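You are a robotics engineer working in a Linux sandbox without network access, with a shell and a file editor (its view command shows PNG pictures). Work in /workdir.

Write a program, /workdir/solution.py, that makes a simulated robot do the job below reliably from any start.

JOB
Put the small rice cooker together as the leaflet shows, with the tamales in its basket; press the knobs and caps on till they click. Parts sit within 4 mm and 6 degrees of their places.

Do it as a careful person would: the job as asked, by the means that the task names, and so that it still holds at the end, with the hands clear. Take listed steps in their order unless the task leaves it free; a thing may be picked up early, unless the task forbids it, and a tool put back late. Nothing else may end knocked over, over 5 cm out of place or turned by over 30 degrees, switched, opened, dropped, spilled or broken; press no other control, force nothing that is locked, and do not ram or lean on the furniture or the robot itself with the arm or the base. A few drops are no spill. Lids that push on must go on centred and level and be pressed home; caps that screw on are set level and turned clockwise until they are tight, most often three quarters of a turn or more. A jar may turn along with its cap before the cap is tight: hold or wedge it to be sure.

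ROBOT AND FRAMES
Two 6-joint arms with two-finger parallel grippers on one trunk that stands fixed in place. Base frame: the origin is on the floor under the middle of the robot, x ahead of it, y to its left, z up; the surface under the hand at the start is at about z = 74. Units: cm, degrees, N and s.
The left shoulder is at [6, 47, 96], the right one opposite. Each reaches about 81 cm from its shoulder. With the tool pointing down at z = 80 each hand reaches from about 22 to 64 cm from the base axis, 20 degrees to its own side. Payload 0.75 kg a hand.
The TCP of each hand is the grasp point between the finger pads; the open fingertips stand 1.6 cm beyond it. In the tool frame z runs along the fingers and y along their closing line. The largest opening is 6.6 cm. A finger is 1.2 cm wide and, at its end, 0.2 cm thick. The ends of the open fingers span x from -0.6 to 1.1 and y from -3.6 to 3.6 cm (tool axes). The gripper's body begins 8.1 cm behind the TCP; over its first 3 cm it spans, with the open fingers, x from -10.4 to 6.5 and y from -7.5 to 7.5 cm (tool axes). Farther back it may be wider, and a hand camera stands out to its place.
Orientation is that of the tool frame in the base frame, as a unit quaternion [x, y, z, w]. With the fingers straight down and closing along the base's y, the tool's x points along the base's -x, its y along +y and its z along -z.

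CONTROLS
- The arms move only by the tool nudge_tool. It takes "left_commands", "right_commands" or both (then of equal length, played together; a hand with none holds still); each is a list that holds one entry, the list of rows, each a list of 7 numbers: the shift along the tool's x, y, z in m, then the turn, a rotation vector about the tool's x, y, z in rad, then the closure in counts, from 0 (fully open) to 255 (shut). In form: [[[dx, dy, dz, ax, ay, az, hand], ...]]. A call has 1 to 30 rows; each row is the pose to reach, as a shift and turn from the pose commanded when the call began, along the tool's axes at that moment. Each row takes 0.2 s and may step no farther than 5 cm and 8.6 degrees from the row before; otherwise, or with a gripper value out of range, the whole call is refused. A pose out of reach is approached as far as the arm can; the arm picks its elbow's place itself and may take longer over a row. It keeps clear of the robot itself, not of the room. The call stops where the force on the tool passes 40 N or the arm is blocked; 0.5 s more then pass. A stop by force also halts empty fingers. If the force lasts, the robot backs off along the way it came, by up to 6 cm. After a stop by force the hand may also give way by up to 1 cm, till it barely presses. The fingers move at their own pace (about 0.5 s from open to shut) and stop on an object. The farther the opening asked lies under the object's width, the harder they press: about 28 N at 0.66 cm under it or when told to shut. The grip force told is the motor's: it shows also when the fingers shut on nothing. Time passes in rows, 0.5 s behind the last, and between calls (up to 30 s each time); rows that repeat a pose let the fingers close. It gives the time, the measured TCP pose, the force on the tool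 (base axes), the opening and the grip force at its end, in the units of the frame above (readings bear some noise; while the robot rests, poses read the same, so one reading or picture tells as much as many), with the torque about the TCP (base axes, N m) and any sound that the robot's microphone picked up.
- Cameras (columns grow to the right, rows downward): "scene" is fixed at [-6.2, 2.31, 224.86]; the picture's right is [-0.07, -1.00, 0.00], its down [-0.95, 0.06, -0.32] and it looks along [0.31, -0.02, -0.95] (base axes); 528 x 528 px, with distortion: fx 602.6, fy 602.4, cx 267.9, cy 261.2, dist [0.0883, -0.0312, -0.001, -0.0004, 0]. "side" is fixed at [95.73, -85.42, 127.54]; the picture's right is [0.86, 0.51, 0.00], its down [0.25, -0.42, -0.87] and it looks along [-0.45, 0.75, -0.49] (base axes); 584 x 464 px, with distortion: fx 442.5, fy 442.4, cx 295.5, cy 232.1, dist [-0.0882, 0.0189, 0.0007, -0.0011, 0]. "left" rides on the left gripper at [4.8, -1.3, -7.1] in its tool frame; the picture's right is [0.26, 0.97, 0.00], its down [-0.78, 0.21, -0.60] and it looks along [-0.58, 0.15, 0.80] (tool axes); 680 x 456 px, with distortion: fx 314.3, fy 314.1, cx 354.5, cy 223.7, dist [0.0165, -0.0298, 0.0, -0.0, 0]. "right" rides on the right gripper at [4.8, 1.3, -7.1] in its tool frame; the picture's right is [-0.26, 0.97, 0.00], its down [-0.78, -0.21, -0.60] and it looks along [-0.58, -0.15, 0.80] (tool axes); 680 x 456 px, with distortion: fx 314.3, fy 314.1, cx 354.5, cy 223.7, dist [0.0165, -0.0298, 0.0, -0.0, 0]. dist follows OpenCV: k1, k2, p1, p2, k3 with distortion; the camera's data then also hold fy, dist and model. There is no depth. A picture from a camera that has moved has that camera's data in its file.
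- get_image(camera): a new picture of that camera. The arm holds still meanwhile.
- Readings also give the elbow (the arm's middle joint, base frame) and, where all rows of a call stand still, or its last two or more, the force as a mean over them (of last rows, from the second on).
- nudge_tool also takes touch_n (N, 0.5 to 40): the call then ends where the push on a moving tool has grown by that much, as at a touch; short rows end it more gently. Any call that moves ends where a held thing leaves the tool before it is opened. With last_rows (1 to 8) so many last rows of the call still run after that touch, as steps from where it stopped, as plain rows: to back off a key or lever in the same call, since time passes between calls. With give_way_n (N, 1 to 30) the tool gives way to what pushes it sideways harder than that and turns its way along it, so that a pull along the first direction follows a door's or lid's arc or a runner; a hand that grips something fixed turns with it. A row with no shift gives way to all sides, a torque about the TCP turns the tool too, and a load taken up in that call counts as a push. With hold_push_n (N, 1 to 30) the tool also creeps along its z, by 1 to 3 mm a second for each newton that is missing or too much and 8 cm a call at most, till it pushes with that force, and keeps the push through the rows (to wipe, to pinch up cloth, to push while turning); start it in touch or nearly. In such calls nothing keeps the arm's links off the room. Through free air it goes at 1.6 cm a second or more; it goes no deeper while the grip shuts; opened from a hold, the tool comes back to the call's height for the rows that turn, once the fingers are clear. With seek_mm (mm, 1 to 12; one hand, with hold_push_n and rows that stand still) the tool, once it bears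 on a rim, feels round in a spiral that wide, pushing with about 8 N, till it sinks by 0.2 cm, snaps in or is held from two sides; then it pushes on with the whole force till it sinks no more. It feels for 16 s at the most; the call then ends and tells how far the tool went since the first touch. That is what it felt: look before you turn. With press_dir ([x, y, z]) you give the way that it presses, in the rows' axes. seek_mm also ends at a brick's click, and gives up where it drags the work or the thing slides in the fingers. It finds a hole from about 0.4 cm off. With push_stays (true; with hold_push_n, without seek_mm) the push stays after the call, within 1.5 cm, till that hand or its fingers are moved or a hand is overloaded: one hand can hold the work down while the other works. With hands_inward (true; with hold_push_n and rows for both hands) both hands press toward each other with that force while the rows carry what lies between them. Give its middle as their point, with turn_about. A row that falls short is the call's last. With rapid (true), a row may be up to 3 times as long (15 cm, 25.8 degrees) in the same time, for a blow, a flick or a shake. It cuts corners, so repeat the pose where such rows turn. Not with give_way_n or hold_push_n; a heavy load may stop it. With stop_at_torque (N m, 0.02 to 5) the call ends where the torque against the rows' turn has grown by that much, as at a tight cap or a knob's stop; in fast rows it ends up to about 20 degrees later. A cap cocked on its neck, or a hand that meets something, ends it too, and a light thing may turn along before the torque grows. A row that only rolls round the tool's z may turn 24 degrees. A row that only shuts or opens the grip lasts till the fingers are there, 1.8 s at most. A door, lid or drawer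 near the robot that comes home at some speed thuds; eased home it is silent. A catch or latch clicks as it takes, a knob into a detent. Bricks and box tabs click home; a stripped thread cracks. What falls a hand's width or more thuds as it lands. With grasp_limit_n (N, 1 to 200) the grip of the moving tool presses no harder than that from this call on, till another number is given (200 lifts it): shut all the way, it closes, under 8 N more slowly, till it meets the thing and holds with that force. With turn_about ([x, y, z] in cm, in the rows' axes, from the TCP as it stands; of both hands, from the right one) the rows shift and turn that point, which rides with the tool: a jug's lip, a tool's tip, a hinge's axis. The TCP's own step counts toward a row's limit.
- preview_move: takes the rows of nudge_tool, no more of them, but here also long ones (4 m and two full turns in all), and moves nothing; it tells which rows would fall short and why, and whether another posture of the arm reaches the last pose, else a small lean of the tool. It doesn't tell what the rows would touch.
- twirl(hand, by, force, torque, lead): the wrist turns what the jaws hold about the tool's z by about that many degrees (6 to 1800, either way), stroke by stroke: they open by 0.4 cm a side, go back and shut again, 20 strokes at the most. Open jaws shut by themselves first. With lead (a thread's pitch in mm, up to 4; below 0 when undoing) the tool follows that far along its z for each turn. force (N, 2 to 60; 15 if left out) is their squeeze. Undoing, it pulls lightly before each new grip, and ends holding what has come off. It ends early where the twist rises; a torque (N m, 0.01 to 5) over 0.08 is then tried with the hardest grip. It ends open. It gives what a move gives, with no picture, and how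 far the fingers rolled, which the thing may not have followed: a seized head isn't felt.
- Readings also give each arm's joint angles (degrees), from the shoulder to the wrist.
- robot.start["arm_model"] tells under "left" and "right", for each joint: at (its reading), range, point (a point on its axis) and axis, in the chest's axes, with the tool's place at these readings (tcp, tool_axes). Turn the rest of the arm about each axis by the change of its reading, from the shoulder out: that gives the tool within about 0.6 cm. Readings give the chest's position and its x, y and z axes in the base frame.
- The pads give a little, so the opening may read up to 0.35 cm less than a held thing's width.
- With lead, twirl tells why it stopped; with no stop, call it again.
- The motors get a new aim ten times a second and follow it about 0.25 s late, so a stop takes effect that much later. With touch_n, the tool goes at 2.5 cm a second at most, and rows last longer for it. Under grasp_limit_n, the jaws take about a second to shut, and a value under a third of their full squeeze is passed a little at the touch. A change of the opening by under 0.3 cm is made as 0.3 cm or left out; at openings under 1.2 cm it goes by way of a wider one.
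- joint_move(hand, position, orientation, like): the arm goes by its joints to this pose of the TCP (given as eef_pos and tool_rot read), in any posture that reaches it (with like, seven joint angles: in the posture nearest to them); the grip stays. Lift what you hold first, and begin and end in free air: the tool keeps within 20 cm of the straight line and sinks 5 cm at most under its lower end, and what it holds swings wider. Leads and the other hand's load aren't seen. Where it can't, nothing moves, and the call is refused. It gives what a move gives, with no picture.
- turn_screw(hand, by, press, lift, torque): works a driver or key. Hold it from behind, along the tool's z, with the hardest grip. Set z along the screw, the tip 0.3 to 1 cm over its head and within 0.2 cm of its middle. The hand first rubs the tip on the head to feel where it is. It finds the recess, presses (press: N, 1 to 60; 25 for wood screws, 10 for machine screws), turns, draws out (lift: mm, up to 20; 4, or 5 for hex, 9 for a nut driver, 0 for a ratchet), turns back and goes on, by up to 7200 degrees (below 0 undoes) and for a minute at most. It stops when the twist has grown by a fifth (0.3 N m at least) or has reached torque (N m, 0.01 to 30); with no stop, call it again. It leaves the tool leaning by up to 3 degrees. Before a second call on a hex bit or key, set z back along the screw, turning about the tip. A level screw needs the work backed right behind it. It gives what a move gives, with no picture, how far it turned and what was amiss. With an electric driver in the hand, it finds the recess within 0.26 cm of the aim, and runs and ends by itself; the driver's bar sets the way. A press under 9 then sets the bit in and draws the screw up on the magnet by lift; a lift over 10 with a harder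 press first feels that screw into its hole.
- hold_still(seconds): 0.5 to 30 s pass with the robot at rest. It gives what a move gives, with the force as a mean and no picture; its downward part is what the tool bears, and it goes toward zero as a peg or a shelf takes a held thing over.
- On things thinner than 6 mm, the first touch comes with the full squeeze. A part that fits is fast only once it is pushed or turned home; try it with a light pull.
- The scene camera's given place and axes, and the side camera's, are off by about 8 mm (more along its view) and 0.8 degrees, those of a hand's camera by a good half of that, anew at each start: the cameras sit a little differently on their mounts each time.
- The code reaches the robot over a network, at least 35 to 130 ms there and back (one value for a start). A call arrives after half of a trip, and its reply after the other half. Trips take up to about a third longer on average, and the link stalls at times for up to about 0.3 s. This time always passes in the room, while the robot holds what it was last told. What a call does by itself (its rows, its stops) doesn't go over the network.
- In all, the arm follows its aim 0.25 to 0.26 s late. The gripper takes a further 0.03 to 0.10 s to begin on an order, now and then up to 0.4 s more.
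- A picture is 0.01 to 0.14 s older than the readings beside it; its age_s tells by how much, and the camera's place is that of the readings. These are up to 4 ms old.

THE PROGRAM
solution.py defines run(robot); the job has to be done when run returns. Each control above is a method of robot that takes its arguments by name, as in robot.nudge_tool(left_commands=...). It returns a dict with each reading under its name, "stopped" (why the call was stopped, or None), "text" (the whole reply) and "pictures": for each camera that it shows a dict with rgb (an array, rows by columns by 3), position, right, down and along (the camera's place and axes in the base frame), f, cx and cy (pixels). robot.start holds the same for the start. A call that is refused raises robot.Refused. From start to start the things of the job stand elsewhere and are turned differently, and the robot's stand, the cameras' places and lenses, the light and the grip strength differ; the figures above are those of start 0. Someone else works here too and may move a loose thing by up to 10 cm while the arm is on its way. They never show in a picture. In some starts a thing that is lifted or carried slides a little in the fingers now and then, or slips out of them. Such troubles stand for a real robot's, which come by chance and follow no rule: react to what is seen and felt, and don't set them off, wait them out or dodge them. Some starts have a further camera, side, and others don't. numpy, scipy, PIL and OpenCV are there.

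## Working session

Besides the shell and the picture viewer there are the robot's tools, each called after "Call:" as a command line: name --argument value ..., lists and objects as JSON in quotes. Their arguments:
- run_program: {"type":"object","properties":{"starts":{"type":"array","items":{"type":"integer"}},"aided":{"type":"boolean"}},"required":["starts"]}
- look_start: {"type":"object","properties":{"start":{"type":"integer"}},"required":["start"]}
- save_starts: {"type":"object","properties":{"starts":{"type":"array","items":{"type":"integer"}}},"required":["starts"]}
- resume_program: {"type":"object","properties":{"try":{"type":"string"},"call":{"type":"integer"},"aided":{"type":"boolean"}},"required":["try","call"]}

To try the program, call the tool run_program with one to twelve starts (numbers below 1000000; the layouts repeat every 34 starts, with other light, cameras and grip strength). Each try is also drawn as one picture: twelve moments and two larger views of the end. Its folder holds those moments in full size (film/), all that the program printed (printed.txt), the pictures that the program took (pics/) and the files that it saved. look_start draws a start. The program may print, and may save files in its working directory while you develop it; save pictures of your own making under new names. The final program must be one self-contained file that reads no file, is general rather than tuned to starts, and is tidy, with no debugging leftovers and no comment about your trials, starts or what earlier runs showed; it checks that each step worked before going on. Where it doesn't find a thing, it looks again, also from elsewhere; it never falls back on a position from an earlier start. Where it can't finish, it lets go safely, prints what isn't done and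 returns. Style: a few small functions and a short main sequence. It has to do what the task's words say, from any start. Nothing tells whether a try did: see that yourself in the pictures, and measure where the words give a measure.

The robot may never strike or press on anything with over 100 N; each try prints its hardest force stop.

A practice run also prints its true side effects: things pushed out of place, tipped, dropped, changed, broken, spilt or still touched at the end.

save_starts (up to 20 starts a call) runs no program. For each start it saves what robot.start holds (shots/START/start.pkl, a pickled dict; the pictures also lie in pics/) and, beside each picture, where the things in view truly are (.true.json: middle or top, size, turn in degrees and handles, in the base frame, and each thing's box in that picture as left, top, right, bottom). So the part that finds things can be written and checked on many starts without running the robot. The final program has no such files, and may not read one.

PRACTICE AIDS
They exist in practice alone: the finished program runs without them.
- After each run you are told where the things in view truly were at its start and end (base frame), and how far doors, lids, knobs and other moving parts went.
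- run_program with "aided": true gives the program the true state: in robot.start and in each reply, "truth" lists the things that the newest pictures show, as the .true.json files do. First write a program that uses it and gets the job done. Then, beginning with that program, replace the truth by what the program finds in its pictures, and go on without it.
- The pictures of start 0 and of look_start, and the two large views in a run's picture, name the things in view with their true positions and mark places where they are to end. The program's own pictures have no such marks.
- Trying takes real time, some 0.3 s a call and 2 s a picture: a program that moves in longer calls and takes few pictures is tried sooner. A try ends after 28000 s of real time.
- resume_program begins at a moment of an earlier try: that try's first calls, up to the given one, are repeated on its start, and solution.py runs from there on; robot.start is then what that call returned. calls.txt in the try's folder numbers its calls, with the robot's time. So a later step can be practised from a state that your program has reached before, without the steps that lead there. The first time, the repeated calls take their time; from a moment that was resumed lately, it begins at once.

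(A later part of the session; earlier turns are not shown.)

```bash
cd /workdir; cat src/h_cell.py
```

```text
# ---------------------------------------------------------------- the robot at its table

# Spots for the left hand (mirrored for the right): x, y, z, azimuth and tilt.
REST, TUCKED = (22, 28, 106, -45, 0), (7, 19, 104, -88, 0)
TOUR = ((34, 20, 102, -45, 10), (20, 16, 102, -20, 0), (38, 6, 103, -10, 15), (45, 22, 104, -85, 15),
        (52, 42, 102, -40, 0), (36, 48, 101, -80, 10), (22, 46, 101, 0, 0))
SURE, FAIR, FAINT = 0.4, 0.3, 0.22


def spot(arm, x, y, z, azimuth, tilt):
    return joint_angles(inv(arm.shoulder) @ frame((x, y * arm.side, z), pointing(azimuth * arm.side, tilt)))


def visit(arm, place):
    """Goes straight to a spot high over the table."""
    for _ in range(3):
        with contextlib.suppress(Trouble):
            return arm.go([spot(arm, *place)])


class Cell:
    """The two arms, the things on the table and the belief that ties them together."""

    def __init__(self, robot):
        self.robot, self.belief, self.things, self.lost = robot, Belief(), [], set()
        self.mats = self.bounds = None
        self.arms = [Arm(robot, self.belief, name) for name in ("left", "right")]
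        self.arms[0].partner, self.arms[1].partner = self.arms[::-1]
        self.overhead = self.belief.doubt(Node(camera_pose(robot.start["pictures"]["scene"])), spread(1, 0.8))

    def named(self, name):
        return [thing for thing in self.things if thing.name == name]

    def others(self, thing):
        return [other for other in self.things if other is not thing]

    def clearance(self, arm, q):
        """For stacks of joint angles: how far the arm and its load keep from everything."""
        centres, radii = arm.balls(q, arm.opening)
        if arm.held:
            points, sizes = arm.held.shape.skin
            points = apply(arm.pose_at(q) @ inv(arm.tool.pose) @ arm.held.pose, points)
            centres, radii = np.concatenate([centres, points], 1), np.r_[radii, sizes]
        partner, sizes = arm.partner.balls(arm.partner.q, WIDEST)
        apart = np.linalg.norm(centres[:, :, None] - partner[sizes > 1.5], axis=3) - sizes[sizes > 1.5] - radii[:, None]
        return np.minimum(gaps(centres, radii, self.others(arm.held)), apart.min((1, 2)) - 3)

    def travel(self, arm, goal):
        """Takes the arm to these joint angles, round whatever is in the way."""
        if not np.isfinite(goal).all():
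            raise Trouble(f"the {arm.name} arm cannot reach there")
        if np.abs(goal - arm.q).max() > 2:
            way = route(arm, goal, functools.partial(self.clearance, arm))
            if way is None:
                raise Trouble(f"the {arm.name} arm has no clear way")
            for stop in way:
                arm.go([stop])

    def withdraw(self, arm):
        self.travel(arm, spot(arm, *REST))

    def picture(self, arm=None):
        name = arm.name if arm else "scene"
        return self.robot.get_image(camera=name)["pictures"][name]

    def align(self, arm, pictures):
        """Fits the camera's mount to the fingers, which stand out dark and sharp in the mean of its pictures."""
        mean = np.float32(np.mean([picture["rgb"] for picture in pictures], 0))
        view = View({**pictures[0], "rgb": mean}, arm.camera)
        fingers = Thing("fingers", np.eye(4), arm.tool, finger_edges(arm.opening))
        points, _, normals, _ = view.outline(fingers, [])
        shifts, steps = 0.1 * np.mgrid[-12:13, -12:13, -18:19].reshape(3, -1).T, []
        for batch in np.array_split(shifts @ arm.tool.pose[:3, :3].T, 25):
            pixels = view.project(points - batch[:, None])
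            steps.extend(np.abs(sample(mean, pixels + 3 * normals) - sample(mean, pixels - 3 * normals)).sum((1, 2)))
        arm.camera.local = shifted(arm.camera.local, shifts[np.argmax(steps)])
        for _ in range(4):
            self.belief.fit([view], [fingers], [], (4, 2))

    def view(self, arm=None, picture=None):
        """A picture, a new one if none is given, from a hand or from overhead, less the arms."""
        view = View(picture or self.picture(arm), arm.camera if arm else self.overhead)
        for seen in self.arms:
            if seen is arm:
                view.free = view.without([apply(arm.tool.pose, hull) for hull in finger_hulls(arm.opening)], 5)
            else:
                view.cover(*seen.balls(seen.q, seen.opening))
        return view

    def register(self, view):
        """Corrects the arm's model from one picture of known things, however far off it still is."""
        belief, things, before, outcomes = self.belief, self.things, self.belief.save(), []
        belief.follow([view])
        amounts = {thing: view.outline(thing, things)[3].sum() for thing in things if thing.name in BIG}
        seen = sorted((thing for thing in amounts if amounts[thing] > 30), key=lambda thing: -amounts[thing])
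        for first in range(len(seen)):
            for thing in seen[first:] + seen[:first]:
                belief.lock(view, thing, things)
            belief.fit([view], seen, things, (10, 6, 3, 2))
            shares, sizes = np.array([view.support(thing, things) for thing in seen]).T
            outcomes.append((shares @ sizes / (sizes.sum() + 8), belief.save()))
            belief.restore(before)
            if outcomes[-1][0] > 0.55:
                break
        share, state = max(outcomes, key=lambda outcome: outcome[0], default=(0, before))
        belief.restore(state if share > 0.42 else before)
        belief.follow([view])
        return share > 0.42

    def discover(self, name, views, least, slack=0.3, **where):
        """Adds the thing to the known ones if the views show it."""
        thing, score = find(name, views, self.things, **where)
        note("find", name, round(score, 2))  # DBG
        if score > least:
            self.things.append(thing)
            self.put(thing, thing.pose, slack)
        return score > least

    def put(self, thing, pose, slack=0.3):
        """Takes the thing to rest on the table in about this pose; a small one that seems level is level."""
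        tilt = looseness(thing.name)[0] / 2 if pose[2, 2] > 0.7 else 7
        if tilt > 1.9 and pose[2, 2] > np.cos(np.radians(4.5)):
            pose, tilt = upright(pose[:3, 3], heading(pose[:3, 0])), 0.5
        thing.parent, thing.local = None, pose
        self.attach(thing, None, spread((slack, slack, 0.2), (tilt, tilt, 3)))
        self.lost.discard(thing)

    def survey(self):
        """Calibrates the arms against the big parts on a tour of the table, and finds everything in its pictures."""
        belief, shots = self.belief, []
        for arm in self.arms:
            visit(arm, REST)
            visit(arm, TUCKED)
        overhead = self.view()
        self.discover("leaflet", [overhead], FAIR, 5, area=((64, -36), (86, 50)), everywhere=True)
        for name in BIG:
            self.discover(name, [overhead], SURE, 5)
        belief.fit([overhead], self.things, self.things, (3, 2))
        for arm in self.arms:
            tour = []
            for place in (REST, *TOUR, REST):
                visit(arm, place)
                tour += [(arm.q, self.picture(arm))] if place in TOUR else []
            self.align(arm, [picture for _, picture in tour])
            now = arm.q
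            for q, picture in tour:
                arm.stand(q)
                view = self.view(arm, picture)
                shots.append((arm, q, view, self.register(view)))
            arm.stand(now)
        for name in BIG:
            if not self.named(name):
                self.discover(name, [view for *_, view, good in shots if good], SURE)
        for arm, q, view, _ in shots:
            now = arm.q
            arm.stand(q)
            self.register(view)
            arm.stand(now)
        belief.fit([overhead], self.things, self.things, (3, 2))
        views = [overhead] + [view for *_, view, _ in shots]
        for name in (*KINDS, "tamale", "tamale"):
            if name == "tamale" or name != "leaflet" and not self.named(name):
                self.discover(name, views, FAIR if name in FIXTURES else FAINT)
        self.mats = find_mats(views, self.things)
        taken = np.vstack([apply(thing.pose, thing.shape.corners[thing.shape.corners[:, 2] < 1])[:, :2] for thing in self.things])
        self.bounds = np.array([taken.min(0), taken.max(0)]).clip((24, -58), (72, 58))

    def track(self, views, thing, turns=()):
        """Finds the thing in the views, anywhere within its doubt, or else turned about its axis. Tells how well it fits."""
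        belief, before, outcomes = self.belief, self.belief.save(), []
        for yaw in (0, *turns):
            for guides in ([], views, views[::-1][:1]):
                thing.local = thing.local @ upright((0, 0, 0), yaw)
                if turns:
                    belief.doubt(thing, [np.r_[0, 0, 0, 0.1 * thing.local[:3, 2]]], 1)
                for view in guides:
                    belief.lock(view, thing, self.things)
                belief.fit(views, [thing], self.things, (4, 2.5), belief.grope(views, [thing], self.things))
                share = max(agreement([view], thing, self.things) for view in views)
                outcomes.append((agreement(views, thing, self.things) - abs(yaw) / 1000, share, belief.save()))
                belief.restore(before)
                if outcomes[-1][0] > 0.5:
                    break
        note("rolls", np.array([o[0] for o in outcomes])) if len(outcomes) > 3 else 0  # DBG
        _, share, state = max(outcomes, key=lambda outcome: outcome[0])
        belief.restore(state if share > FAINT else before)
        belief.follow(views)
        return share

    def orient(self, views, thing):
        """Turns a round thing about its axis to where its ribs or holes fit best."""
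        start, period = thing.local, KINDS[thing.name].period

        def score(yaw):
            thing.local = start @ upright((0, 0, 0), yaw)
            return agreement(views, thing, self.things) - 0.01 * abs(yaw) ** 0.3

        thing.local = start @ upright((0, 0, 0), max(np.arange(-period / 2, period / 2, 2), key=score))

    def refresh(self, views):
        """Fits everything that the views show near where it is believed to be."""
        for thing in self.things:
            if thing.parent is None:
                self.belief.doubt(thing, spread((0.03, 0.03, 0.005), (0.02, 0.02, 0.1 * (KINDS[thing.name].period > 0))), 1)
        self.belief.follow(views)
        seen = [thing for thing in self.things
                if thing.name != "leaflet" and max(view.support(thing, self.things, 4)[0] for view in views) > SURE]
        self.belief.fit(views, seen, self.things, (6, 3, 2))

    def attach(self, thing, parent, deviations):
        """From now on the thing moves with this node."""
        thing.local = inv(parent.pose) @ thing.pose if parent else thing.pose
        thing.parent = parent
        self.belief.doubt(thing, deviations * ([1] * 5 + [KINDS[thing.name].period > 0]) + 1e-3)

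    def search(self, thing):
        """Finds a thing that is not where it was, from more and more places, which differ from time to time."""
        last, views, known = thing.pose[:3, 3], [], self.others(thing)
        places = TOUR + self.belief.random.uniform(-1, 1, np.shape(TOUR)) * (3, 3, 1, 15, 4) + (0, 0, 1, 0, 4)
        stops = sorted(itertools.product(self.arms, places), key=lambda stop: np.linalg.norm(
            apply(stop[0].pose_at(spot(stop[0], *stop[1])), (-10, 0, 25))[:2] - last[:2]))
        for count, (arm, place) in enumerate(stops, 1):
            with contextlib.suppress(Trouble):
                self.withdraw(arm.partner)
                if arm.opening < WIDEST - 0.3:
                    self.withdraw(arm)
                    arm.set_fingers(WIDEST)
                self.travel(arm, spot(arm, *place))
                views.append(self.view(arm))
                self.refresh(views[-1:])
            if count in (2, 4, 8, len(stops)) and views:
                area = (np.maximum(last[:2] - 14, WHOLE_TABLE[0]), last[:2] + 14) if count < 8 else WHOLE_TABLE
                found, score = find(thing.name, views, [other for other in known if not other.rides_on(thing)], area)
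                note("search", thing.name, count, round(score, 2))  # DBG
                if score > (SURE if count < len(stops) else FAIR):
                    self.things = [*known, thing]
                    return self.put(thing, found.pose)
        raise Trouble(f"the {thing.name} is nowhere to be seen")

    def on_mat(self, points):
        """Which of the points are over a mat."""
        x, y = np.rint(points[..., :2] - WHOLE_TABLE[0]).astype(int).T
        return self.mats[y.clip(0, len(self.mats) - 1), x.clip(0, self.mats.shape[1] - 1)].T

    def rests(self, part, near=(35, 0), ghosts=()):
        """Poses in which the part can be put down on a free place, level unless it is big; its own place first."""
        others, options = [*self.others(part), *ghosts], []
        for stance in stances(part.name):
            standing = stance.odds == 1
            if standing != (part.pose[2, 2] > 0.7) and standing == (part.name in TOP_HEAVY):
                continue
            margin = min(stance.length, 6) + 0.3
            places = np.vstack([table_grid(2.5, self.bounds[0] + margin, self.bounds[1] - margin).reshape(-1, 3), part.pose[:3, 3]])
            disc = np.vstack([turn(EZ, ROUND) @ EX * share for share in (1, 0.7, 0.35)])
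            mat = self.on_mat(places[:, None] + disc * (stance.length + 1.5 * (part.name not in BIG)))
            places[:, 2] = TABLE + 0.4 * mat.any(1)
            room = np.vstack([disc * stance.length + height * EZ for height in (1.5, 7.5)])
            places = places[(gaps(places[:, None] + room, 0.5, others, 0) > 1.5) & (mat.all(1) | ~mat.any(1) | (part.name in BIG))]
            away = np.linalg.norm(places[:, None, :2] - [near, part.pose[:2, 3]], axis=2)
            order = np.where(away[:, 1] < 0.1, 0, away[:, 0])
            yaws = range(0, 360, 60 if standing and not KINDS[part.name].period else 30)
            options += [(order[i], [upright(places[i], yaw) @ stance.pose for yaw in yaws]) for i in np.argsort(order)[:50]]
        return [pose for _, poses in sorted(options, key=lambda option: option[0]) for pose in poses]
```

```bash
cd /workdir; sed -n 225,325p src/i_job.py
```

```text
    check("over", cell, eyes[0].held, 0, views, step)  # DBG


def peck(cell, arm, goal, entry):
    """Comes down lightly on the entry, from just above. Tells whether the part has gone in."""
    def height():
        return arm.lag(goal)[2]

    arm.move(shifted(goal, (entry + 0.3) * EZ), 0.3)
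    free = arm.reading("contact_force")[2]
    if free > 16:
        cell.lost.add(cell.named("body")[0])
        raise Trouble(f"something is in the way of the {arm.held.name}")
    for _ in range(3):
        arm.move(shifted(goal, (entry - 0.6) * EZ), 0.2)
        note("peck", arm.lag(goal), "of", entry, "F", free, arm.reading("contact_force"))  # DBG
        if height() < entry - 0.3 or arm.reading("contact_force")[2] > free + 3:
            break
    return height() < entry - 0.3


def press_home(arm, goal):
    """Pushes harder and harder, as long as the part is well in, till it clicks."""
    for force in (8, 15, 21, 27):
        if not arm.clicked and arm.lag(goal)[2] < (0.6 if force == 8 else 0.4):
            arm.push(force)
            note("push", force, arm.lag(goal), arm.reading("contact_force"))  # DBG
    arm.push(0)
    return arm.clicked


def insert(cell, step, arm, variant, eyes):
    """Lines the held part up from above, always ending on the way down, and tries round till it goes in."""
    def goal(rise=0.0):
        return tool_goal(arm, seat(cell.things, step, 0.5 * (step.name == "tamale")) @ variant, rise)

    entry, refusals = step.entry - variant[2, 3], 0
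    for offsets in PECKS.reshape(-1, 3, 3):
        for rise in (step.clear + 1.2, max(entry, 0) + 0.9):
            look_over(cell, step, eyes)
            arm.move(goal(rise), 0.3)
        for offset in offsets:
            if entry <= 0 or peck(cell, arm, shifted(goal(), offset), entry):
                for _ in range(3):
                    if arm.lag(goal())[2] > 0.2 and not arm.clicked:
                        arm.move(goal(), 0.3)
                check("down", cell, arm.held, 0, [], step)  # DBG
                if press_home(arm, goal()) if step.click else arm.lag(goal())[2] < 0.45:
                    return
                refusals += 1
                break
            arm.move(goal(entry + 1.0), 0.3)
        arm.move(goal(step.clear + HOVER))
        cell.belief.doubt(arm.pinch, spread(0.03, (0.3, 3, 0.3)), 1)
        if refusals > 1:
            break
    cell.lost.add(cell.named("body")[0])
    raise Trouble(f"the {step.name} does not go in")


def settle(cell, step, arm, variant, eyes):
    """Shifts the held part within the play of its seat till it is seen to sit well."""
    for allowed in (0.12, 0.13, 0.14, 0.16, 0.18, 0.2, 0.25, np.inf):
        look_over(cell, step, eyes)
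        target = seat(cell.things, step, 0.5 * (step.name != "paddle")) @ variant
        if np.all(misfit(arm.held, target) < allowed * np.array([1, 2.2, 15, 11])):
            break
        for rise in (0.4, 0.0):
            arm.move(tool_goal(arm, target, rise), 0.2)


def inspect(cell, part, eyes):
    """Sees how a part that was let go has come to sit, and how its loose neighbours do."""
    views = [cell.view(eye) for eye in eyes]
    see_cooker(cell, part.step, views)
    for thing in [part] + [other for other in cell.named(part.name) if other is not part and other.parent]:
        cell.belief.doubt(thing, spread((0.1, 0.1, 0.01), (0.1, 0.1, 1.5 * (KINDS[part.name].period > 0))), 1)
        share = cell.track(views, thing, ROLLS if thing.name == "paddle" else ())
        if thing.name in TURNABLE:
            cell.orient(views, thing)
        _, above, tilt, _ = misfit(thing, seat(cell.things, thing.step))
        check("placed", cell, thing, share, views, thing.step)  # DBG
        if share < FAIR and thing is part and not part.clicked:
            raise Trouble(f"the {part.name} is not to be seen in its place")
        if above < 0.25 and tilt < (1.6 if part.name in BIG else 3) and part.name != "paddle":
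            cell.belief.level(thing, part.step.offset[2])
    cell.refresh(views)
    cell.lost.discard(part)
    check("final", cell, part, fault(cell.things, part), [], part.step)  # DBG


def place(cell, step, arm, variant, engaged):
    """Puts the held part in its seat unless it is engaged there, lets go of it and looks how it has come to sit."""
    part, eyes = arm.held, [arm, arm.partner] if step.name in WATCHED else [arm]
    if not engaged:
        cell.travel(arm, arm.solve(tool_goal(arm, seat(cell.things, step) @ variant, step.clear + HOVER)))
    for eye in eyes[1:]:
        watch(cell, eye)
    if not engaged:
        insert(cell, step, arm, variant, eyes)
    if step.name in WATCHED:
```

```bash
cd /workdir; cat src/e_arm.py; cat dev/score.py; cat dev/lg.sh; cat build.py
```

```text
# ---------------------------------------------------------------- arms

UPPER_ARM, FOREARM, HAND = 30.59, 30.0, 20.0
JOINT_AXES = (EZ, EY, EY, EZ, EY, EZ)
JOINT_RANGE = np.array([[-170, -85, 12, -171, 12, -171], [170, 81, 162, 171, 124, 171]])
STIFFNESS = np.array([160, 240, 300, 55, 110, 50])  # N m per rad
WIDEST = 6.59
PAD = np.array([0.35, 0, 1.0])


def links(q):
    """The frames of the six joints and of the tool, relative to the shoulder, for stacks of joint angles."""
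    frames = [np.eye(4)]
    for i, (axis, length) in enumerate(zip(JOINT_AXES, (0, 0, UPPER_ARM, FOREARM, 0, 0))):
        frames.append(frames[-1] @ frame(length * EZ, turn(axis, q[..., i])))
    return frames[1:] + [frames[-1] @ frame(HAND * EZ)]


def joint_angles(tool):
    """The elbow-up joint angles for stacks of tool poses relative to the shoulder; NaN beyond reach."""
    wrist = tool[..., :3, 3] - HAND * tool[..., :3, 2]
    span = np.linalg.norm(wrist, axis=-1)
    span = np.where((span < UPPER_ARM + FOREARM) & (span > 5), span, np.nan)
    lift = np.degrees(np.arccos((UPPER_ARM ** 2 + span ** 2 - FOREARM ** 2) / (2 * UPPER_ARM * span)))
    elbow = np.degrees(np.arccos((span ** 2 - UPPER_ARM ** 2 - FOREARM ** 2) / (2 * UPPER_ARM * FOREARM)))
    waist, shoulder = heading(wrist), angle(wrist, EZ) - lift
    hand = turn(EY, -shoulder - elbow) @ turn(EZ, -waist) @ tool[..., :3, :3]
    return np.stack([waist, shoulder, elbow, heading(hand[..., 2]), angle(hand[..., 2], EZ),
                     heading(hand[..., 2, :] * [-1, 1, 1])], -1)


def pointing(azimuth, tilt, roll=0.0):
    """A tool rotation whose fingers lean from straight down toward the azimuth, the camera beneath them."""
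    return turn(EZ, azimuth) @ turn(EY, np.subtract(180, tilt)) @ turn(EZ, roll)


def lead(q, drift):
    """How far the command has to lead each joint against its sag, and its friction in the way it drifts."""
    out = UPPER_ARM * np.sin(np.radians(q[1])) + FOREARM * np.sin(np.radians(q[1] + q[2]))
    sag = np.array([0, 0.044 * out - 0.7, 0.45, 0, 0.3, 0])
    friction = np.array([0.14, 0.023 * out, 0.35, 0.25, 0.25, 0.2])
    return friction * drift - sag


def hand_balls(opening, side):
    """Rows of x, y, z and radius that cover the hand in the tool frame, with some room round its bulky parts."""
    balls = [(5.5, -1.45 * side, -7.8, 1.75), (4.3, -side, -10.2, 2)] + [(0, 0, z, 3.8) for z in (-12.5, -15, -18)]
    balls += [(x, y, -9, 1.8) for x in (-0.7, 0.7) for y in np.linspace(-6.4, 6.4, 7)]
    balls += [(x, y, z, 2.2) for x in (-9, -6.5) for y in (-1, 1) for z in (-11, -13)]
    for finger in (1, -1):
        balls += [(x, finger * (opening / 2 + 1.5), z, 1.25) for x in (-1.4, 1.4) for z in (-4.6, -6.6)]
        for up in (0.1, 0.7, 1.5, 2.4, 3.5, 4.8):
            radius = 0.1 + 0.167 * up
            balls += [(x, finger * (opening / 2 + 0.1 + 0.263 * up), 1.64 - up, radius + 0.04 * up)
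                      for x in (radius - 0.12 - 0.355 * up, 0.88 + 0.204 * up - radius)]
    return np.array(balls)


class Joints(Node):
    """The way from shoulder to tool; its unknowns are the offsets of the joints' readings."""

    def __init__(self, parent):
        self.parent, self.read, self.offsets = parent, np.zeros(6), np.zeros(6)

    @property
    def local(self):
        return links(self.read + self.offsets)[-1]

    def motions(self):
        *joints, tool = links(self.read + self.offsets)
        axes = [joint[:3, :3] @ axis for joint, axis in zip(joints, JOINT_AXES)]
        return np.array([np.r_[np.cross(a, tool[:3, 3] - joint[:3, 3]), a] for joint, a in zip(joints, axes)]).T

    def correct(self, step):
        self.offsets = self.offsets + np.degrees(step)


class Arm:
    """One arm with its hand and camera. Poses are true ones; joint angles are as the motors read them."""

    def __init__(self, robot, belief, name):
        self.robot, self.belief, self.name, self.side = robot, belief, name, 1 if name == "left" else -1
        self.shoulder = frame(np.add(robot.start["chest position"], (6, 47 * self.side, 0)))
        self.base = belief.doubt(Node(self.shoulder), spread(0.9, (0.25, 0.25, 0.01)))
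        self.joints = belief.doubt(Joints(self.base), np.radians([1.2, 1.2, 1.5, 3, 3, 3]))
        self.tool = belief.doubt(Node(np.eye(4), self.joints), spread(0.1, 0.25))
        self.pinch = belief.doubt(Node(frame(PAD), self.tool), spread(0.1, 1))
        self.drift, self.bias, self.grip, self.reply = np.zeros(6), np.zeros(6), 0, robot.start
        self.partner, self.held, self.grasp, self.clicked, self.snags = None, None, None, False, 0
        self.joints.read = self.arrived = joint_angles(inv(self.shoulder) @ self.read_pose())
        mount = inv(self.read_pose()) @ camera_pose(robot.start["pictures"][name])
        self.camera = belief.doubt(Node(mount, self.tool), spread(0.5, 0.3))

    def reading(self, what):
        return self.reply[f"{self.name}_{what}"]

    def read_pose(self):
        return frame(self.reading("eef_pos"), Rotation.from_quat(self.reading("tool_rot")).as_matrix())

    @property
    def q(self):
        return self.joints.read

    def stand(self, q):
        """Takes note of new joint angles; the small error that the arm's model leaves fades as it moves."""
        keep = np.exp(-np.abs(q - self.q) @ [1, 1, 1, 0.4, 0.4, 0.3] / 60)
        self.joints.read = q
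        self.tool.local = twisted(np.eye(4), keep * twist_between(np.eye(4), self.tool.local))
        self.belief.doubt(self.tool, spread(0.1, 0.25) * np.sqrt(1.01 - keep ** 2), keep)

    def solve(self, poses):
        return joint_angles(inv(self.base.pose) @ poses @ inv(self.tool.local)) - self.joints.offsets

    def pose_at(self, q):
        return self.base.pose @ links(q + self.joints.offsets)[-1] @ self.tool.local

    def balls(self, q, opening):
        """Centres and radii of balls that cover the arm, for stacks of joint angles."""
        frames, hand = links(q + self.joints.offsets), hand_balls(opening, self.side)
        shoulder, elbow, wrist, tool = (self.base.pose @ frames[i] for i in (1, 2, 4, 6))
        steps = np.linspace(0, 1, 8)[:, None]
        limbs = [a[..., None, :3, 3] * (1 - steps) + b[..., None, :3, 3] * steps for a, b in ((shoulder, elbow), (elbow, wrist))]
        return np.concatenate([apply(tool @ self.tool.local, hand[:, :3]), *limbs], -2), np.r_[hand[:, 3], [6] * 8, [4.5] * 8]

    def send(self, poses, **options):
        """One call through command poses that are given relative to the present command."""
        rows = [[*(pose[:3, 3] / 100), *Rotation.from_matrix(pose[:3, :3]).as_rotvec(), self.grip] for pose in poses]
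        try:
            reply = self.robot.nudge_tool(**{f"{self.name}_commands": [np.array(rows, float).tolist()]}, **options)
        except self.robot.Refused as refusal:
            raise Trouble(f"the {self.name} arm refused: {refusal}") from refusal
        for arm in (self, self.partner):
            arm.reply = reply
            q = joint_angles(inv(arm.shoulder) @ arm.read_pose())
            if not np.isnan(q).any():
                arm.stand(q)
        self.arrived = self.q
        self.clicked |= any(sound in str(self.reply.get("heard")) for sound in ("snap", "click"))
        if self.reply.get("heard"):  # DBG
            note("heard", self.reply["heard"])  # DBG
        if self.reply["stopped"]:
            self.drift, self.bias = np.zeros(6), np.zeros(6)
            raise Trouble(f"the {self.name} arm was stopped: {self.reply['stopped']}")

    def command(self, commands, pace):
        """Moves the command through these joint angles, the first being the present ones."""
        poses = links(evenly(np.array(commands), pace))[-1]
        for first in range(0, len(poses) - 1, 29):
            part = inv(poses[first]) @ poses[first + 1:first + 30]
            self.send([*part, part[-1]])

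    def go(self, path, pace=1.0):
        """Goes through the joint angles of the path, leading each joint by its friction."""
        commands = [self.arrived + lead(self.arrived, self.drift)]
        for before, q in zip([self.q, *path], path):
            self.drift = np.clip(self.drift + (q - before) / 0.04, -1, 1)
            commands += [before + lead(before, self.drift), q + lead(q, self.drift)]
        self.command(commands, pace)

    def push(self, force):
        """Bends the soft joints so that the pads press straight down with this force on what bears them."""
        motions = self.joints.motions()
        lever = motions[:3] + np.cross(motions[3:].T, self.joints.local[:3, :3] @ PAD).T
        before, self.bias = self.bias, np.degrees(-force * lever[2] / 100 / STIFFNESS)
        self.command([self.q + before, self.q + self.bias], 0.35)

    def line(self, goal):
        """The joint angles along a straight way to a pose."""
        start = self.tool.pose
        twist = twist_between(start, goal)
        count = int(np.linalg.norm(twist * [1, 1, 1, 15, 15, 15])) + 1
        path = self.solve(np.array([twisted(start, twist * (i + 1) / count) for i in range(count)]))
        if not np.all((path > JOINT_RANGE[0] - 4) & (path < JOINT_RANGE[1] + 3)):
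            raise Trouble(f"the {self.name} arm cannot reach there")
        return path

    def move(self, goal, pace=0.35):
        self.go(self.line(goal), pace)

    def lag(self, goal):
        """From where the pads would be at the goal to where they are."""
        return apply(self.tool.pose, PAD) - apply(goal, PAD)

    def set_fingers(self, opening, **options):
        self.grip = float(np.clip(255 * (1 - opening / WIDEST), 0, 255))
        for _ in range(3):
            with contextlib.suppress(Trouble):
                return self.send([np.eye(4)] * 2, **options)

    @property
    def opening(self):
        return self.reading("opening")


def evenly(path, pace):
    """Joint angles along the path, a row apart, with a soft start and end."""
    path = np.concatenate([np.linspace(a, b, 6, endpoint=False) for a, b in zip(path, path[1:])] + [path[-1:]])
    poses = links(path)[-1]
    shift = np.linalg.norm(np.diff(poses[:, :3, 3], axis=0), axis=1)
    swing = Rotation.from_matrix((inv(poses[:-1]) @ poses[1:])[:, :3, :3]).magnitude()
    way = np.r_[0, np.cumsum(np.maximum(shift / 4.0, np.degrees(swing) / 7.5) / pace + 1e-9)]
    speed = np.convolve(np.ones(int(way[-1]) + 1), np.ones(1 if way[-1] < 1 else 3))
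    marks = np.r_[0, np.cumsum(speed)] / speed.sum() * way[-1]
    return np.stack([np.interp(marks, way, joint) for joint in path.T], 1)
"""true errors of the parts against their bases, from an aided log: score.py RUN [trace start name]"""
import sys,glob,pickle,numpy as np
N={'small cooker body':'body','small inner pot':'pot','steamer basket':'basket','rice paddle':'paddle'}
def rot(a): a=np.radians(a); return np.array([[np.cos(a),-np.sin(a),0],[np.sin(a),np.cos(a),0],[0,0,1]])
def wrap(a,p): return (a+p/2)%p-p/2
# centre offsets in the base's frame
P={'timer knob':('body',(-2.6,-12.9,-.8),0),'button cap':('body',(2.6,-12.9,-.9),0),'pot':('body',(0,0,3.0),0),'basket':('pot',(0,0,6.4),180),'tamale':('basket',(0,4.24,-.1),180),
'inner lid':('basket',(0,0,4.4),0),'outer lid':('inner lid',(0,0,-.4),360),'float valve':('outer lid',(-5.5,0,.5),0),'vent cap':('outer lid',(5.5,0,1.3),0),'lid knob':('inner lid',(0,0,2.7),0),
'paddle holder':('body',(9.3,-8.4,1.2),0),'drip cup':('body',(-9.3,-8.4,1.9),0),'paddle':('paddle holder',(0,0,6.0),180)}
def errors(T):
    """T: name -> list of truth"""
    out={}; b=T['body'][0]
    for n,(base,off,per) in P.items():
        if n not in T or base not in T: continue
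        B=T[base][0]; c=np.array(B['centre'])+(rot(b['yaw'])@[.15,2.7,0] if base=='body' else 0); yaw=B['yaw'] if base in('basket','outer lid') else b['yaw']
        for x in T[n]:
            d=rot(yaw).T@(x['centre']-c); k=n
            if n=='tamale': l=int(np.clip(round(d[1]/4.24),-1,1)); d=d-np.array(off)*[1,l,1]; k='tamale%d'%l
            else: d=d-off
            if np.linalg.norm(d)<2.5: out[k]=(d,wrap(x['yaw']-yaw-47.9*(n=='paddle'),per) if per else 0,x['tilt'])
    return out
def states(log):
    T={}
    for i,(n,k,o,t) in enumerate(log):
        now={}
        for x in o.get('truth') or []: now.setdefault(N.get(x['name'],x['name']),[]).append(x)
        T.update(now); yield i,T,now
if __name__=='__main__':
  for run in sorted(glob.glob('/workdir/runs/%s_start%s'%(sys.argv[1],sys.argv[2] if len(sys.argv)>2 else '*'))):
    log=pickle.load(open(run+'/log.pkl','rb')); E={}; last=None
    for i,T,now in states(log):
        if 'body' not in T: continue
        e={k:v for k,v in errors(T).items() if k.rstrip('-01') in now and P[k.rstrip('-01')][0] in now}; E.update(e)
        if len(sys.argv)>3:
            s=' '.join('%s(%.1f %.1f %.1f|%d T%d)'%(k[:2]+k[-2:],*v[0],v[1],v[2]) for k,v in e.items() if k.rstrip('-01') in sys.argv[3].split(','))
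            if s and s!=last: print(i,s); last=s
    print(run.split('start')[1].ljust(4),len(E),' '.join('%s %.1f%s%s'%(k[:2]+k[-1],10*np.linalg.norm(v[0]),'/%d'%v[1] if abs(v[1])>2.5 else '','/T%d'%v[2] if v[2]>1 else '') for k,v in E.items() if np.linalg.norm(v[0])>.25 or abs(v[1])>2.5 or v[2]>1))
#!/bin/bash
# lg.sh run from to
grep -v '^$' runs/$1/printed.txt | awk -v a=$2 -v b=$3 '{n=substr($1,2,length($1)-2)+0; if(n>=a&&n<=b)print}' | sed -E 's/ +/ /g; s/\[ /[/g; s/ \]/]/g' | cut -c1-${4:-170}
"""build.py [extra dev files...] -> solution.py ; -m writes dev/sol.py (module for offline use) ; no dev files = final (DBG lines stripped)"""
import sys,glob
args=sys.argv[1:]; out='/workdir/solution.py'
if args and args[0]=='-m': out='/workdir/dev/sol.py'; args=args[1:]
files=sorted(glob.glob('/workdir/src/*.py'))+['/workdir/dev/'+a for a in args]
text='\n\n'.join(open(f).read().rstrip('\n')+'\n' for f in files)
if not args:
    lines=text.split('\n'); text='\n'.join(l for l in lines if not l.endswith('# DBG'))
compile(text,out,'exec'); open(out,'w').write(text)
```

```bash
cd /workdir; sed -n 325,402p src/i_job.py; cd dev; OMP_NUM_THREADS=1 python score.py 023 95 "outer lid,vent cap,lid knob,float valve"; OMP_NUM_THREADS=1 python score.py 023 104 "outer lid,vent cap,lid knob,float valve"
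```

```text
    if step.name in WATCHED:
        settle(cell, step, arm, variant, eyes)
    goal = seat(cell.things, step)
    x, y, _ = (inv(goal) @ part.pose)[:3, 3] * (step.name in WATCHED)
    part.parent, part.local = None, goal @ upright((x, y, 0), heading((inv(goal) @ part.pose)[:3, 0]))
    cell.attach(part, cell.named(step.base)[0], spread((0.15, 0.15, 0.2), 2) if not step.click else spread(0.05, 0.5))
    part.clicked, part.placings = step.click, part.placings + 1
    let_go(arm)
    if step.name in BIG:
        watch(cell, arm)
    inspect(cell, part, [watch_blade(cell, part)] if step.name == "paddle" else eyes)


def let_go(arm):
    """Opens the fingers, wider if they lean and the part may roll, and backs off."""
    hold, arm.held = HOLDS[arm.held.name], None
    arm.set_fingers(hold.width + hold.room + 3 * abs(arm.tool.pose[2, 1]))
    arm.move(arm.tool.pose @ frame(-BACK_OFF * EZ))


def put_down(cell, arm, target):
    """Lowers the held part to the target on the table, and lets go of it."""
    part = arm.held
    with contextlib.suppress(Trouble):
        arm.move(tool_goal(arm, target, 0.8))
        for _ in range(3):
            if arm.lag(tool_goal(arm, target))[2] > 0.15 and arm.reading("contact_force")[2] < 9:
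                arm.move(tool_goal(arm, target, -0.1), 0.2)
    cell.put(part, twisted(target, twist_between(target, part.pose) * [1, 1, 0, 0, 0, 1]))
    let_go(arm)


def carry(cell, arm, target):
    """Takes the held part to a place on the table."""
    cell.travel(arm, arm.solve(tool_goal(arm, target, HOVER)))
    with contextlib.suppress(Trouble):
        examine(cell, arm, [cell.view(arm)])
    put_down(cell, arm, target)


def drag(cell, arm, target):
    """Slides the body, which is too heavy to be carried, toward the target as far as it follows."""
    body, start, opening = arm.held, arm.held.pose, arm.opening
    way = twist_between(start, target) * [1, 1, 0, 0, 0, 1]
    with contextlib.suppress(Trouble):
        for share in np.linspace(0, 1, int(np.linalg.norm(way * [1, 1, 0, 0, 0, 9]) / 2.5) + 2)[1:]:
            goal = tool_goal(arm, twisted(start, share * way), 0.2)
            arm.move(goal, 0.25)
            note("drag", round(share, 2), arm.lag(goal), arm.reading("contact_force"), arm.opening)  # DBG
            if np.linalg.norm(arm.lag(goal)) > 2.5 or abs(arm.opening - opening) > 0.35:
                break
    cell.put(body, twisted(start, twist_between(start, body.pose) * [1, 1, 0, 0, 0, 1]))
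    cell.lost.add(body)
    let_go(arm)


def free_hand(cell, arm):
    """Puts down what the hand holds, as a last resort right below it, and backs out from among the things."""
    part, arm.snags = arm.held, arm.snags + 1
    arm.set_fingers(0 if part else max(arm.opening, 1))
    if holding(arm) and arm.snags < 4:
        grasp = np.array([arm.grasp, inv(part.pose) @ arm.tool.pose])
        rest = min(cell.rests(part), default=part.pose, key=lambda rest: grasp_costs(
            arm, part.name, rest, grasp, HOVER, cell.others(part)).clip(0, 50).sum())
        if cell.clearance(arm, arm.q[None])[0] < 0.5:
            arm.move(shifted(arm.tool.pose, 3 * EZ))
        carry(cell, arm, rest)
    elif holding(arm):
        with contextlib.suppress(Trouble):
            while lowest(part.name, part.pose) > TABLE + 0.2 and arm.reading("contact_force")[2] < 9:
                arm.move(shifted(arm.tool.pose, -0.7 * EZ))
    elif not part and cell.clearance(arm, arm.q[None])[0] < 1:
        with contextlib.suppress(Trouble):
            arm.move(arm.tool.pose @ frame(-BACK_OFF * EZ))
    if arm.held:
        below = part.step and misfit(part, seat(cell.things, part.step))[0] < 2
        part.parent, part.local = None, seat(cell.things, part.step) if below else upright((*part.pose[:2, 3], TABLE))
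        cell.attach(part, cell.named(part.step.base)[0] if below else None, spread(0.3, 3))
410 ouid(0.0 0.0 2.2|0 T0)
411 ouid(0.1 0.1 1.7|0 T0)
412 ouid(0.0 0.0 0.1|1 T0)
415 ouid(0.0 0.0 -0.0|1 T0)
435 ouid(0.0 0.0 -0.0|1 T0) flve(0.2 -0.2 2.4|0 T1)
436 ouid(0.0 0.0 -0.0|1 T0) flve(-0.2 -0.0 2.1|0 T1)
437 ouid(0.0 0.0 -0.0|1 T0) flve(-0.0 -0.0 1.8|0 T1)
438 ouid(0.0 0.0 -0.0|2 T0) flve(-0.1 -0.1 0.4|0 T1)
439 ouid(-0.1 0.0 -0.0|2 T0) flve(0.1 -0.0 0.2|0 T1)
440 ouid(-0.1 0.0 -0.0|2 T0) flve(0.1 -0.0 0.0|0 T0)
458 ouid(-0.1 0.0 -0.0|2 T0) flve(0.1 -0.0 0.0|0 T0) veap(0.0 0.0 2.2|0 T1)
460 ouid(-0.1 0.0 -0.0|2 T0) flve(0.1 -0.0 0.0|0 T0) veap(0.0 0.0 1.8|0 T1)
461 ouid(-0.1 0.0 -0.0|2 T0) flve(0.1 -0.0 0.0|0 T0) veap(0.0 0.0 0.9|0 T1)
462 ouid(-0.1 0.0 -0.0|3 T0) flve(0.1 0.1 0.0|0 T0) veap(0.0 0.0 0.1|0 T1)
463 ouid(-0.1 0.0 -0.0|4 T0) flve(0.1 0.1 0.0|0 T0) veap(0.0 0.0 0.1|0 T1)
464 ouid(0.0 0.0 0.1|4 T3) flve(-0.0 0.1 0.2|0 T3) veap(0.0 0.0 -0.3|0 T1)
465 ouid(0.0 0.0 0.1|4 T4) flve(-0.0 0.1 0.3|0 T4) veap(0.0 -0.1 -0.4|0 T3)
466 ouid(-0.1 0.0 0.1|3 T3) flve(0.1 0.1 0.2|0 T3) veap(0.1 0.0 -0.4|0 T3)
467 ouid(0.0 0.1 -0.0|3 T0) flve(-0.0 -0.0 0.0|0 T0) veap(0.0 0.0 0.0|0 T0)
484 ouid(0.0 0.1 -0.0|3 T0) flve(-0.0 -0.0 0.0|0 T0) veap(0.0 0.0 0.0|0 T0) liob(-0.1 0.1 2.0|0 T0)
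486 ouid(0.0 0.1 -0.0|3 T0) flve(-0.0 -0.0 0.0|0 T0) veap(0.0 0.0 0.0|0 T0) liob(-0.1 0.0 1.8|0 T1)
487 ouid(0.0 0.1 -0.0|3 T0) flve(-0.0 -0.0 0.0|0 T0) veap(0.0 0.0 0.0|0 T0) liob(0.2 -0.1 1.3|0 T0)
488 ouid(0.0 0.0 -0.0|3 T0) flve(-0.0 -0.0 0.0|0 T0) veap(0.0 0.0 0.0|0 T0) liob(-0.0 -0.1 0.4|0 T0)
489 ouid(0.0 0.0 -0.0|3 T0) flve(-0.0 -0.0 0.0|0 T0) veap(0.0 0.0 0.0|0 T0) liob(-0.0 -0.1 0.1|0 T1)
490 ouid(0.0 0.0 -0.0|3 T0) flve(-0.0 -0.0 -0.1|0 T0) veap(0.0 0.0 0.0|0 T0) liob(0.1 -0.0 0.1|0 T0)
491 ouid(0.0 0.1 -0.0|3 T0) flve(-0.0 -0.0 -0.1|0 T0) veap(0.0 0.0 0.0|0 T0) liob(0.0 0.0 0.0|0 T0)
492 ouid(-0.1 0.0 -0.0|3 T0) flve(0.1 0.1 0.0|0 T0) veap(0.0 0.0 0.0|0 T0) liob(0.0 0.0 0.0|0 T0)
95   15 pot 2.5 oud 1.0/3
391 ouid(0.0 0.0 2.0|0 T0)
392 ouid(0.1 -0.1 1.8|-1 T0)
393 ouid(-0.1 0.1 1.3|0 T0)
394 ouid(0.1 -0.1 0.1|0 T0)
396 ouid(0.1 -0.1 -0.0|0 T0)
397 ouid(0.1 0.1 0.3|0 T0)
398 ouid(0.0 0.0 -0.0|-1 T0)
399 ouid(-0.1 -0.1 -0.0|-1 T0)
426 ouid(-0.1 -0.1 -0.0|-1 T0) flve(-0.1 0.0 2.2|0 T0)
427 ouid(-0.1 -0.1 -0.0|-1 T0) flve(-0.1 0.3 1.5|0 T0)
428 ouid(-0.1 -0.1 -0.0|-1 T0) flve(0.0 0.0 0.8|0 T0)
429 ouid(-0.1 -0.1 -0.0|-1 T0) flve(-0.0 0.1 -0.1|0 T0)
430 ouid(-0.1 -0.1 -0.0|-1 T0) flve(0.0 0.0 -0.1|0 T0)
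431 ouid(-0.1 -0.1 -0.0|-1 T0) flve(0.1 0.2 0.0|0 T0)
446 ouid(-0.1 -0.1 -0.0|-1 T0) flve(0.1 0.2 0.0|0 T0) veap(-0.1 0.0 2.2|0 T0)
448 ouid(-0.1 -0.1 -0.0|-1 T0) flve(0.1 0.2 0.0|0 T0) veap(-0.1 -0.1 1.7|0 T1)
449 ouid(-0.1 -0.1 -0.0|-1 T0) flve(0.1 0.2 0.0|0 T0) veap(0.2 0.2 1.3|0 T1)
450 ouid(-0.1 -0.1 -0.0|-1 T0) flve(0.0 0.0 0.0|0 T0) veap(-0.1 0.0 0.2|0 T0)
451 ouid(-0.1 -0.1 -0.0|-1 T1) flve(0.1 0.1 0.1|0 T1) veap(0.0 0.0 0.0|0 T1)
452 ouid(0.0 0.0 0.1|-3 T3) flve(0.1 -0.0 0.2|0 T3) veap(0.0 -0.1 -0.3|0 T1)
453 ouid(0.0 0.0 0.1|-4 T3) flve(0.1 0.0 0.2|0 T3) veap(0.0 -0.1 -0.3|0 T1)
454 ouid(-0.1 0.0 -0.0|-4 T0) flve(0.1 0.0 0.0|0 T0) veap(0.1 -0.0 0.0|0 T1)
455 ouid(-0.1 0.0 -0.0|-4 T0) flve(0.1 0.0 0.0|0 T0) veap(0.0 0.0 0.0|0 T0)
472 ouid(-0.1 0.0 -0.0|-4 T0) flve(0.1 0.0 0.0|0 T0) veap(0.0 0.0 0.0|0 T0) liob(0.1 -0.1 2.2|0 T1)
474 ouid(-0.1 0.0 -0.0|-4 T0) flve(0.1 0.0 0.0|0 T0) veap(0.0 0.0 0.0|0 T0) liob(-0.1 -0.2 1.4|0 T0)
475 ouid(-0.1 0.0 -0.0|-4 T0) flve(0.1 0.0 0.0|0 T0) veap(0.0 0.0 0.0|0 T0) liob(-0.1 0.1 1.4|0 T1)
476 ouid(0.0 0.0 -0.0|-4 T0) flve(0.1 0.0 0.0|0 T0) veap(-0.1 -0.0 0.0|0 T0) liob(0.1 -0.1 0.4|0 T0)
477 ouid(-0.1 0.1 -0.0|-4 T0) flve(0.1 0.0 0.0|0 T0) veap(-0.1 -0.0 0.0|0 T0) liob(0.0 0.0 0.1|0 T0)
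478 ouid(-0.1 0.1 -0.0|-4 T0) flve(0.1 0.0 -0.1|0 T0) veap(-0.1 -0.0 0.0|0 T0) liob(0.0 0.0 0.1|0 T0)
479 ouid(0.0 0.0 -0.0|-4 T0) flve(0.1 0.0 -0.1|0 T0) veap(-0.1 -0.0 0.0|0 T0) liob(0.0 0.0 0.0|0 T0)
481 ouid(0.0 0.0 -0.0|-4 T0) flve(0.1 0.0 0.0|0 T0) veap(-0.1 -0.0 0.0|0 T0) liob(0.0 0.0 0.0|0 T0)
104  15 oud 0.0/-4 pae 1.4/3
```

```bash
cd /workdir; dev/lg.sh 023_start104 395 490 200; ls runs/023_start104 | grep ck_
```

```text
[396] cooker body 0.65 299
[396] cooker inner lid 0.51 64
[396] held outer lid 0.69/0.40 | err [-0.02 -0.05 -0.79] T0 dy0 hand [0.01 -0. 0.01] [-0.1 -0.1 -0.5]
[396] over outer lid 0.00/0.40 off [0.02 -0.08 0.05] t0.2 y0.1 | err [-0.05 -0.01 -0.75] T0 dy0 z0.2 hand [0.01 -0. 0.01] [-0.1 -0.1 -0.5]
[400] cooker body 0.65 299
[400] cooker inner lid 0.45 62
[400] held outer lid 0.67/0.41 | err [0.01 -0.03 -0.84] T0 dy1 hand [0.01 0. -0.] [-0. -0.1 -0.4]
[400] over outer lid 0.00/0.41 off [0. 0.02 -0.] t0.2 y0.4 | err [0.07 0.08 -0.8] T0 dy1 z0.2 hand [0.01 0. -0.] [-0. -0.1 -0.4]
[406] cooker body 0.66 299
[406] cooker inner lid 0.37 62
[406] placed outer lid 0.67/0.53 off [-0.04 0.03 -0.01] t0.0 y0.6 | err [0.04 0.08 -0.81] T0 dy0 z0.2
[406] final outer lid 0.40 off [-0.05 -0. -0.01] t0.2 y0.6 | err [0.03 0.05 -0.81] T0 dy0 z0.2
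[406] checkpoint 406 t=660
[406] plan float valve left 0.2 True tilt 30.0 lean 0.0 -0.0 -0.0 roll 0.0
[411] pick float valve 0.55/0.49 | err [-0.49 -0.13 -0.24] T0
[414] pick float valve 0.64/0.43 | err [-0.46 -0.19 -0.2] T0
[417] grip 1.44 33.7 [0. -0.15 -0.11] [11.4, 0.0, -0.4]
[419] held float valve 0.44/0.23 | err [-0.51 -0.13 -0.22] T0 hand [0.02 0.06 -0.05] [-0.1 0.1 0.1]
[423] cooker outer lid 0.69 162
[423] held float valve 0.66/0.41 | err [0.06 -0.26 -0.07] T1 hand [0.03 0.06 -0.05] [-0.2 0.3 0.1]
[423] over float valve 0.00/0.41 off [0.14 -0.09 4.17] t0.9 y0.0 | err [0.07 -0.23 0.78] T1 z5.4 hand [0.03 0.06 -0.05] [-0.2 0.3 0.1]
[425] cooker outer lid 0.68 141
[425] held float valve 0.67/0.38 | err [0.01 -0.3 -0.16] T0 hand [0.04 0.06 -0.06] [-0.2 0.4 0.1]
[425] over float valve 0.00/0.38 off [0.02 0.07 2.48] t0.4 y0.0 | err [0.02 -0.28 0.68] T0 z3.7 hand [0.04 0.06 -0.06] [-0.2 0.4 0.1]
[428] peck [-0.03 -0.13 0.77] of 1.2200000000000142 F 3.3 [1.3, -0.3, 3.2]
[429] down float valve 0.00 off [0.05 0. -0.11] t0.4 y0.0 hand [0.04 0.06 -0.06] [-0.2 0.4 0.1]
[432] cooker outer lid 0.7 168
[432] placed float valve 0.68/0.67 off [0.05 0.03 -0.06] t0.1 y0.0 | err [-0.01 -0.18 0.74] T0 z1.1
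[432] final float valve 0.24 off [0.05 0.08 -0.] t0.3 y0.0 | err [-0.01 -0.12 0.8] T0 z1.1
[432] checkpoint 432 t=704
[432] plan vent cap right 0.1 True tilt 30.0 lean 0.0 0.0 0.1 roll 0.0
[437] pick vent cap 0.60/0.64 | err [0.27 -0.11 -0.02] T0
[439] pick vent cap 0.61/0.59 | err [0.25 -0.13 -0.02] T0
[440] grip 2.8 32.8 [-0.04 0.04 -0.09] [-2.0, -1.5, 2.6]
[442] held vent cap 0.57/0.62 | err [0.29 -0.18 -0.03] T1 hand [0. -0.01 -0.01] [0. 0.1 -0.]
[445] cooker outer lid 0.57 126
[445] held vent cap 0.61/0.62 | err [-0.03 -0.04 -0.03] T0 hand [0.03 -0.02 -0.02] [0. 0.3 -0.]
[445] over vent cap 0.00/0.62 off [0.02 0.17 3.87] t0.2 y0.0 | err [-0.02 -0.02 0.82] T0 z6.3 hand [0.03 -0.02 -0.02] [0. 0.3 -0.]
[447] cooker outer lid 0.5 114
[447] held vent cap 0.60/0.64 | err [0.03 0.01 -0.01] T0 hand [0.03 -0.01 -0.02] [-0. 0.3 0.]
[447] over vent cap 0.00/0.64 off [-0.08 0.04 2.29] t0.5 y0.0 | err [0.04 0.05 0.83] T0 z4.7 hand [0.03 -0.01 -0.02] [-0. 0.3 0.]
[450] peck [-0.04 0.06 0.23] of 0.9 F -3.0 [10.2, 12.9, 1.6]
[451] down vent cap 0.00 off [0. -0.01 0.08] t0.4 y0.0 hand [0.03 -0.01 -0.02] [-0. 0.3 0.]
[452] push 8 [-0.08 -0.23 -0.13] [4.1, 3.2, 3.5]
[453] heard snap
[453] push 15 [-0.19 -0.26 -0.17] [3.7, 3.9, 9.7]
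[457] cooker outer lid 0.49 98
[457] placed vent cap 0.65/0.66 off [-0. -0.09 -0.02] t0.1 y0.0 | err [-0.01 0.08 0.73] T0 z2.4
[457] final vent cap 0.00 off [-0. -0.04 -0.] t0.2 y0.0 | err [-0.01 0.05 0.74] T0 z2.4
[457] checkpoint 457 t=744
[457] plan lid knob left 0.0 True tilt 20.0 lean 0.0 0.0 -0.0 roll 0.0
[462] pick lid knob 0.63/0.75 | err [-0.35 -0.15 -0.04] T0
[465] pick lid knob 0.64/0.74 | err [-0.38 -0.16 -0.03] T0
[466] grip 3.64 32.8 [0.1 -0.07 -0.09] [-7.5, 1.6, 3.2]
[468] held lid knob 0.57/0.79 | err [-0.42 -0.18 -0.06] T0 hand [0. 0.01 -0.02] [-0. 0.1 0.]
[471] cooker outer lid 0.6 82
[471] cooker inner lid 0.44 55
[471] held lid knob 0.60/0.58 | err [0.05 -0.01 -0.01] T0 hand [-0. 0.01 -0.03] [-0. 0.3 0.]
[471] over lid knob 0.00/0.58 off [0.01 0.16 3.53] t0.4 y0.0 | err [0.08 0.07 0.03] T0 z7.7 hand [-0. 0.01 -0.03] [-0. 0.3 0.]
[473] cooker outer lid 0.63 76
[473] cooker inner lid 0.26 29
[473] held lid knob 0.60/0.58 | err [-0.02 -0.03 0.02] T1 hand [0. 0.01 -0.04] [-0. 0.6 0.]
[473] over lid knob 0.00/0.58 off [0.07 0. 2.27] t0.4 y0.0 | err [0.01 0.05 0.07] T1 z6.4 hand [0. 0.01 -0.04] [-0. 0.6 0.]
[476] peck [0.02 -0.05 0.42] of 0.9 F 1.6 [-0.2, 1.1, 3.2]
[477] down lid knob 0.00 off [0.12 -0. 0.13] t0.4 y0.0 hand [0. 0.01 -0.04] [-0. 0.6 0.]
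[478] push 8 [0.08 -0.07 0.11] [0.7, -0.9, 16.0]
[479] heard snap
[479] push 15 [0.03 0. 0.] [-2.3, 3.4, 13.7]
[483] cooker outer lid 0.67 62
[483] placed lid knob 0.71/0.49 off [0.04 0.02 0.] t0.1 y0.0 | err [0.04 0.01 0.] T0 z4.2
[483] final lid knob 0.00 off [0.04 0.02 0.] t0.2 y0.0 | err [0.05 0.01 0.] T0 z4.2
[483] checkpoint 483 t=784
[483] plan paddle holder right 1.53 True tilt 60.0 lean 0.0 0.0 -0.0 roll 0.0
[489] pick paddle holder 0.52/0.63 | err [-0.03 0.15 -0.15] T0
ck_110.pkl
ck_135.pkl
ck_175.pkl
ck_198.pkl
ck_227.pkl
ck_256.pkl
ck_295.pkl
ck_331.pkl
ck_37.pkl
ck_370.pkl
ck_406.pkl
ck_432.pkl
ck_457.pkl
ck_483.pkl
ck_50.pkl
ck_507.pkl
ck_529.pkl
ck_563.pkl
ck_57.pkl
```

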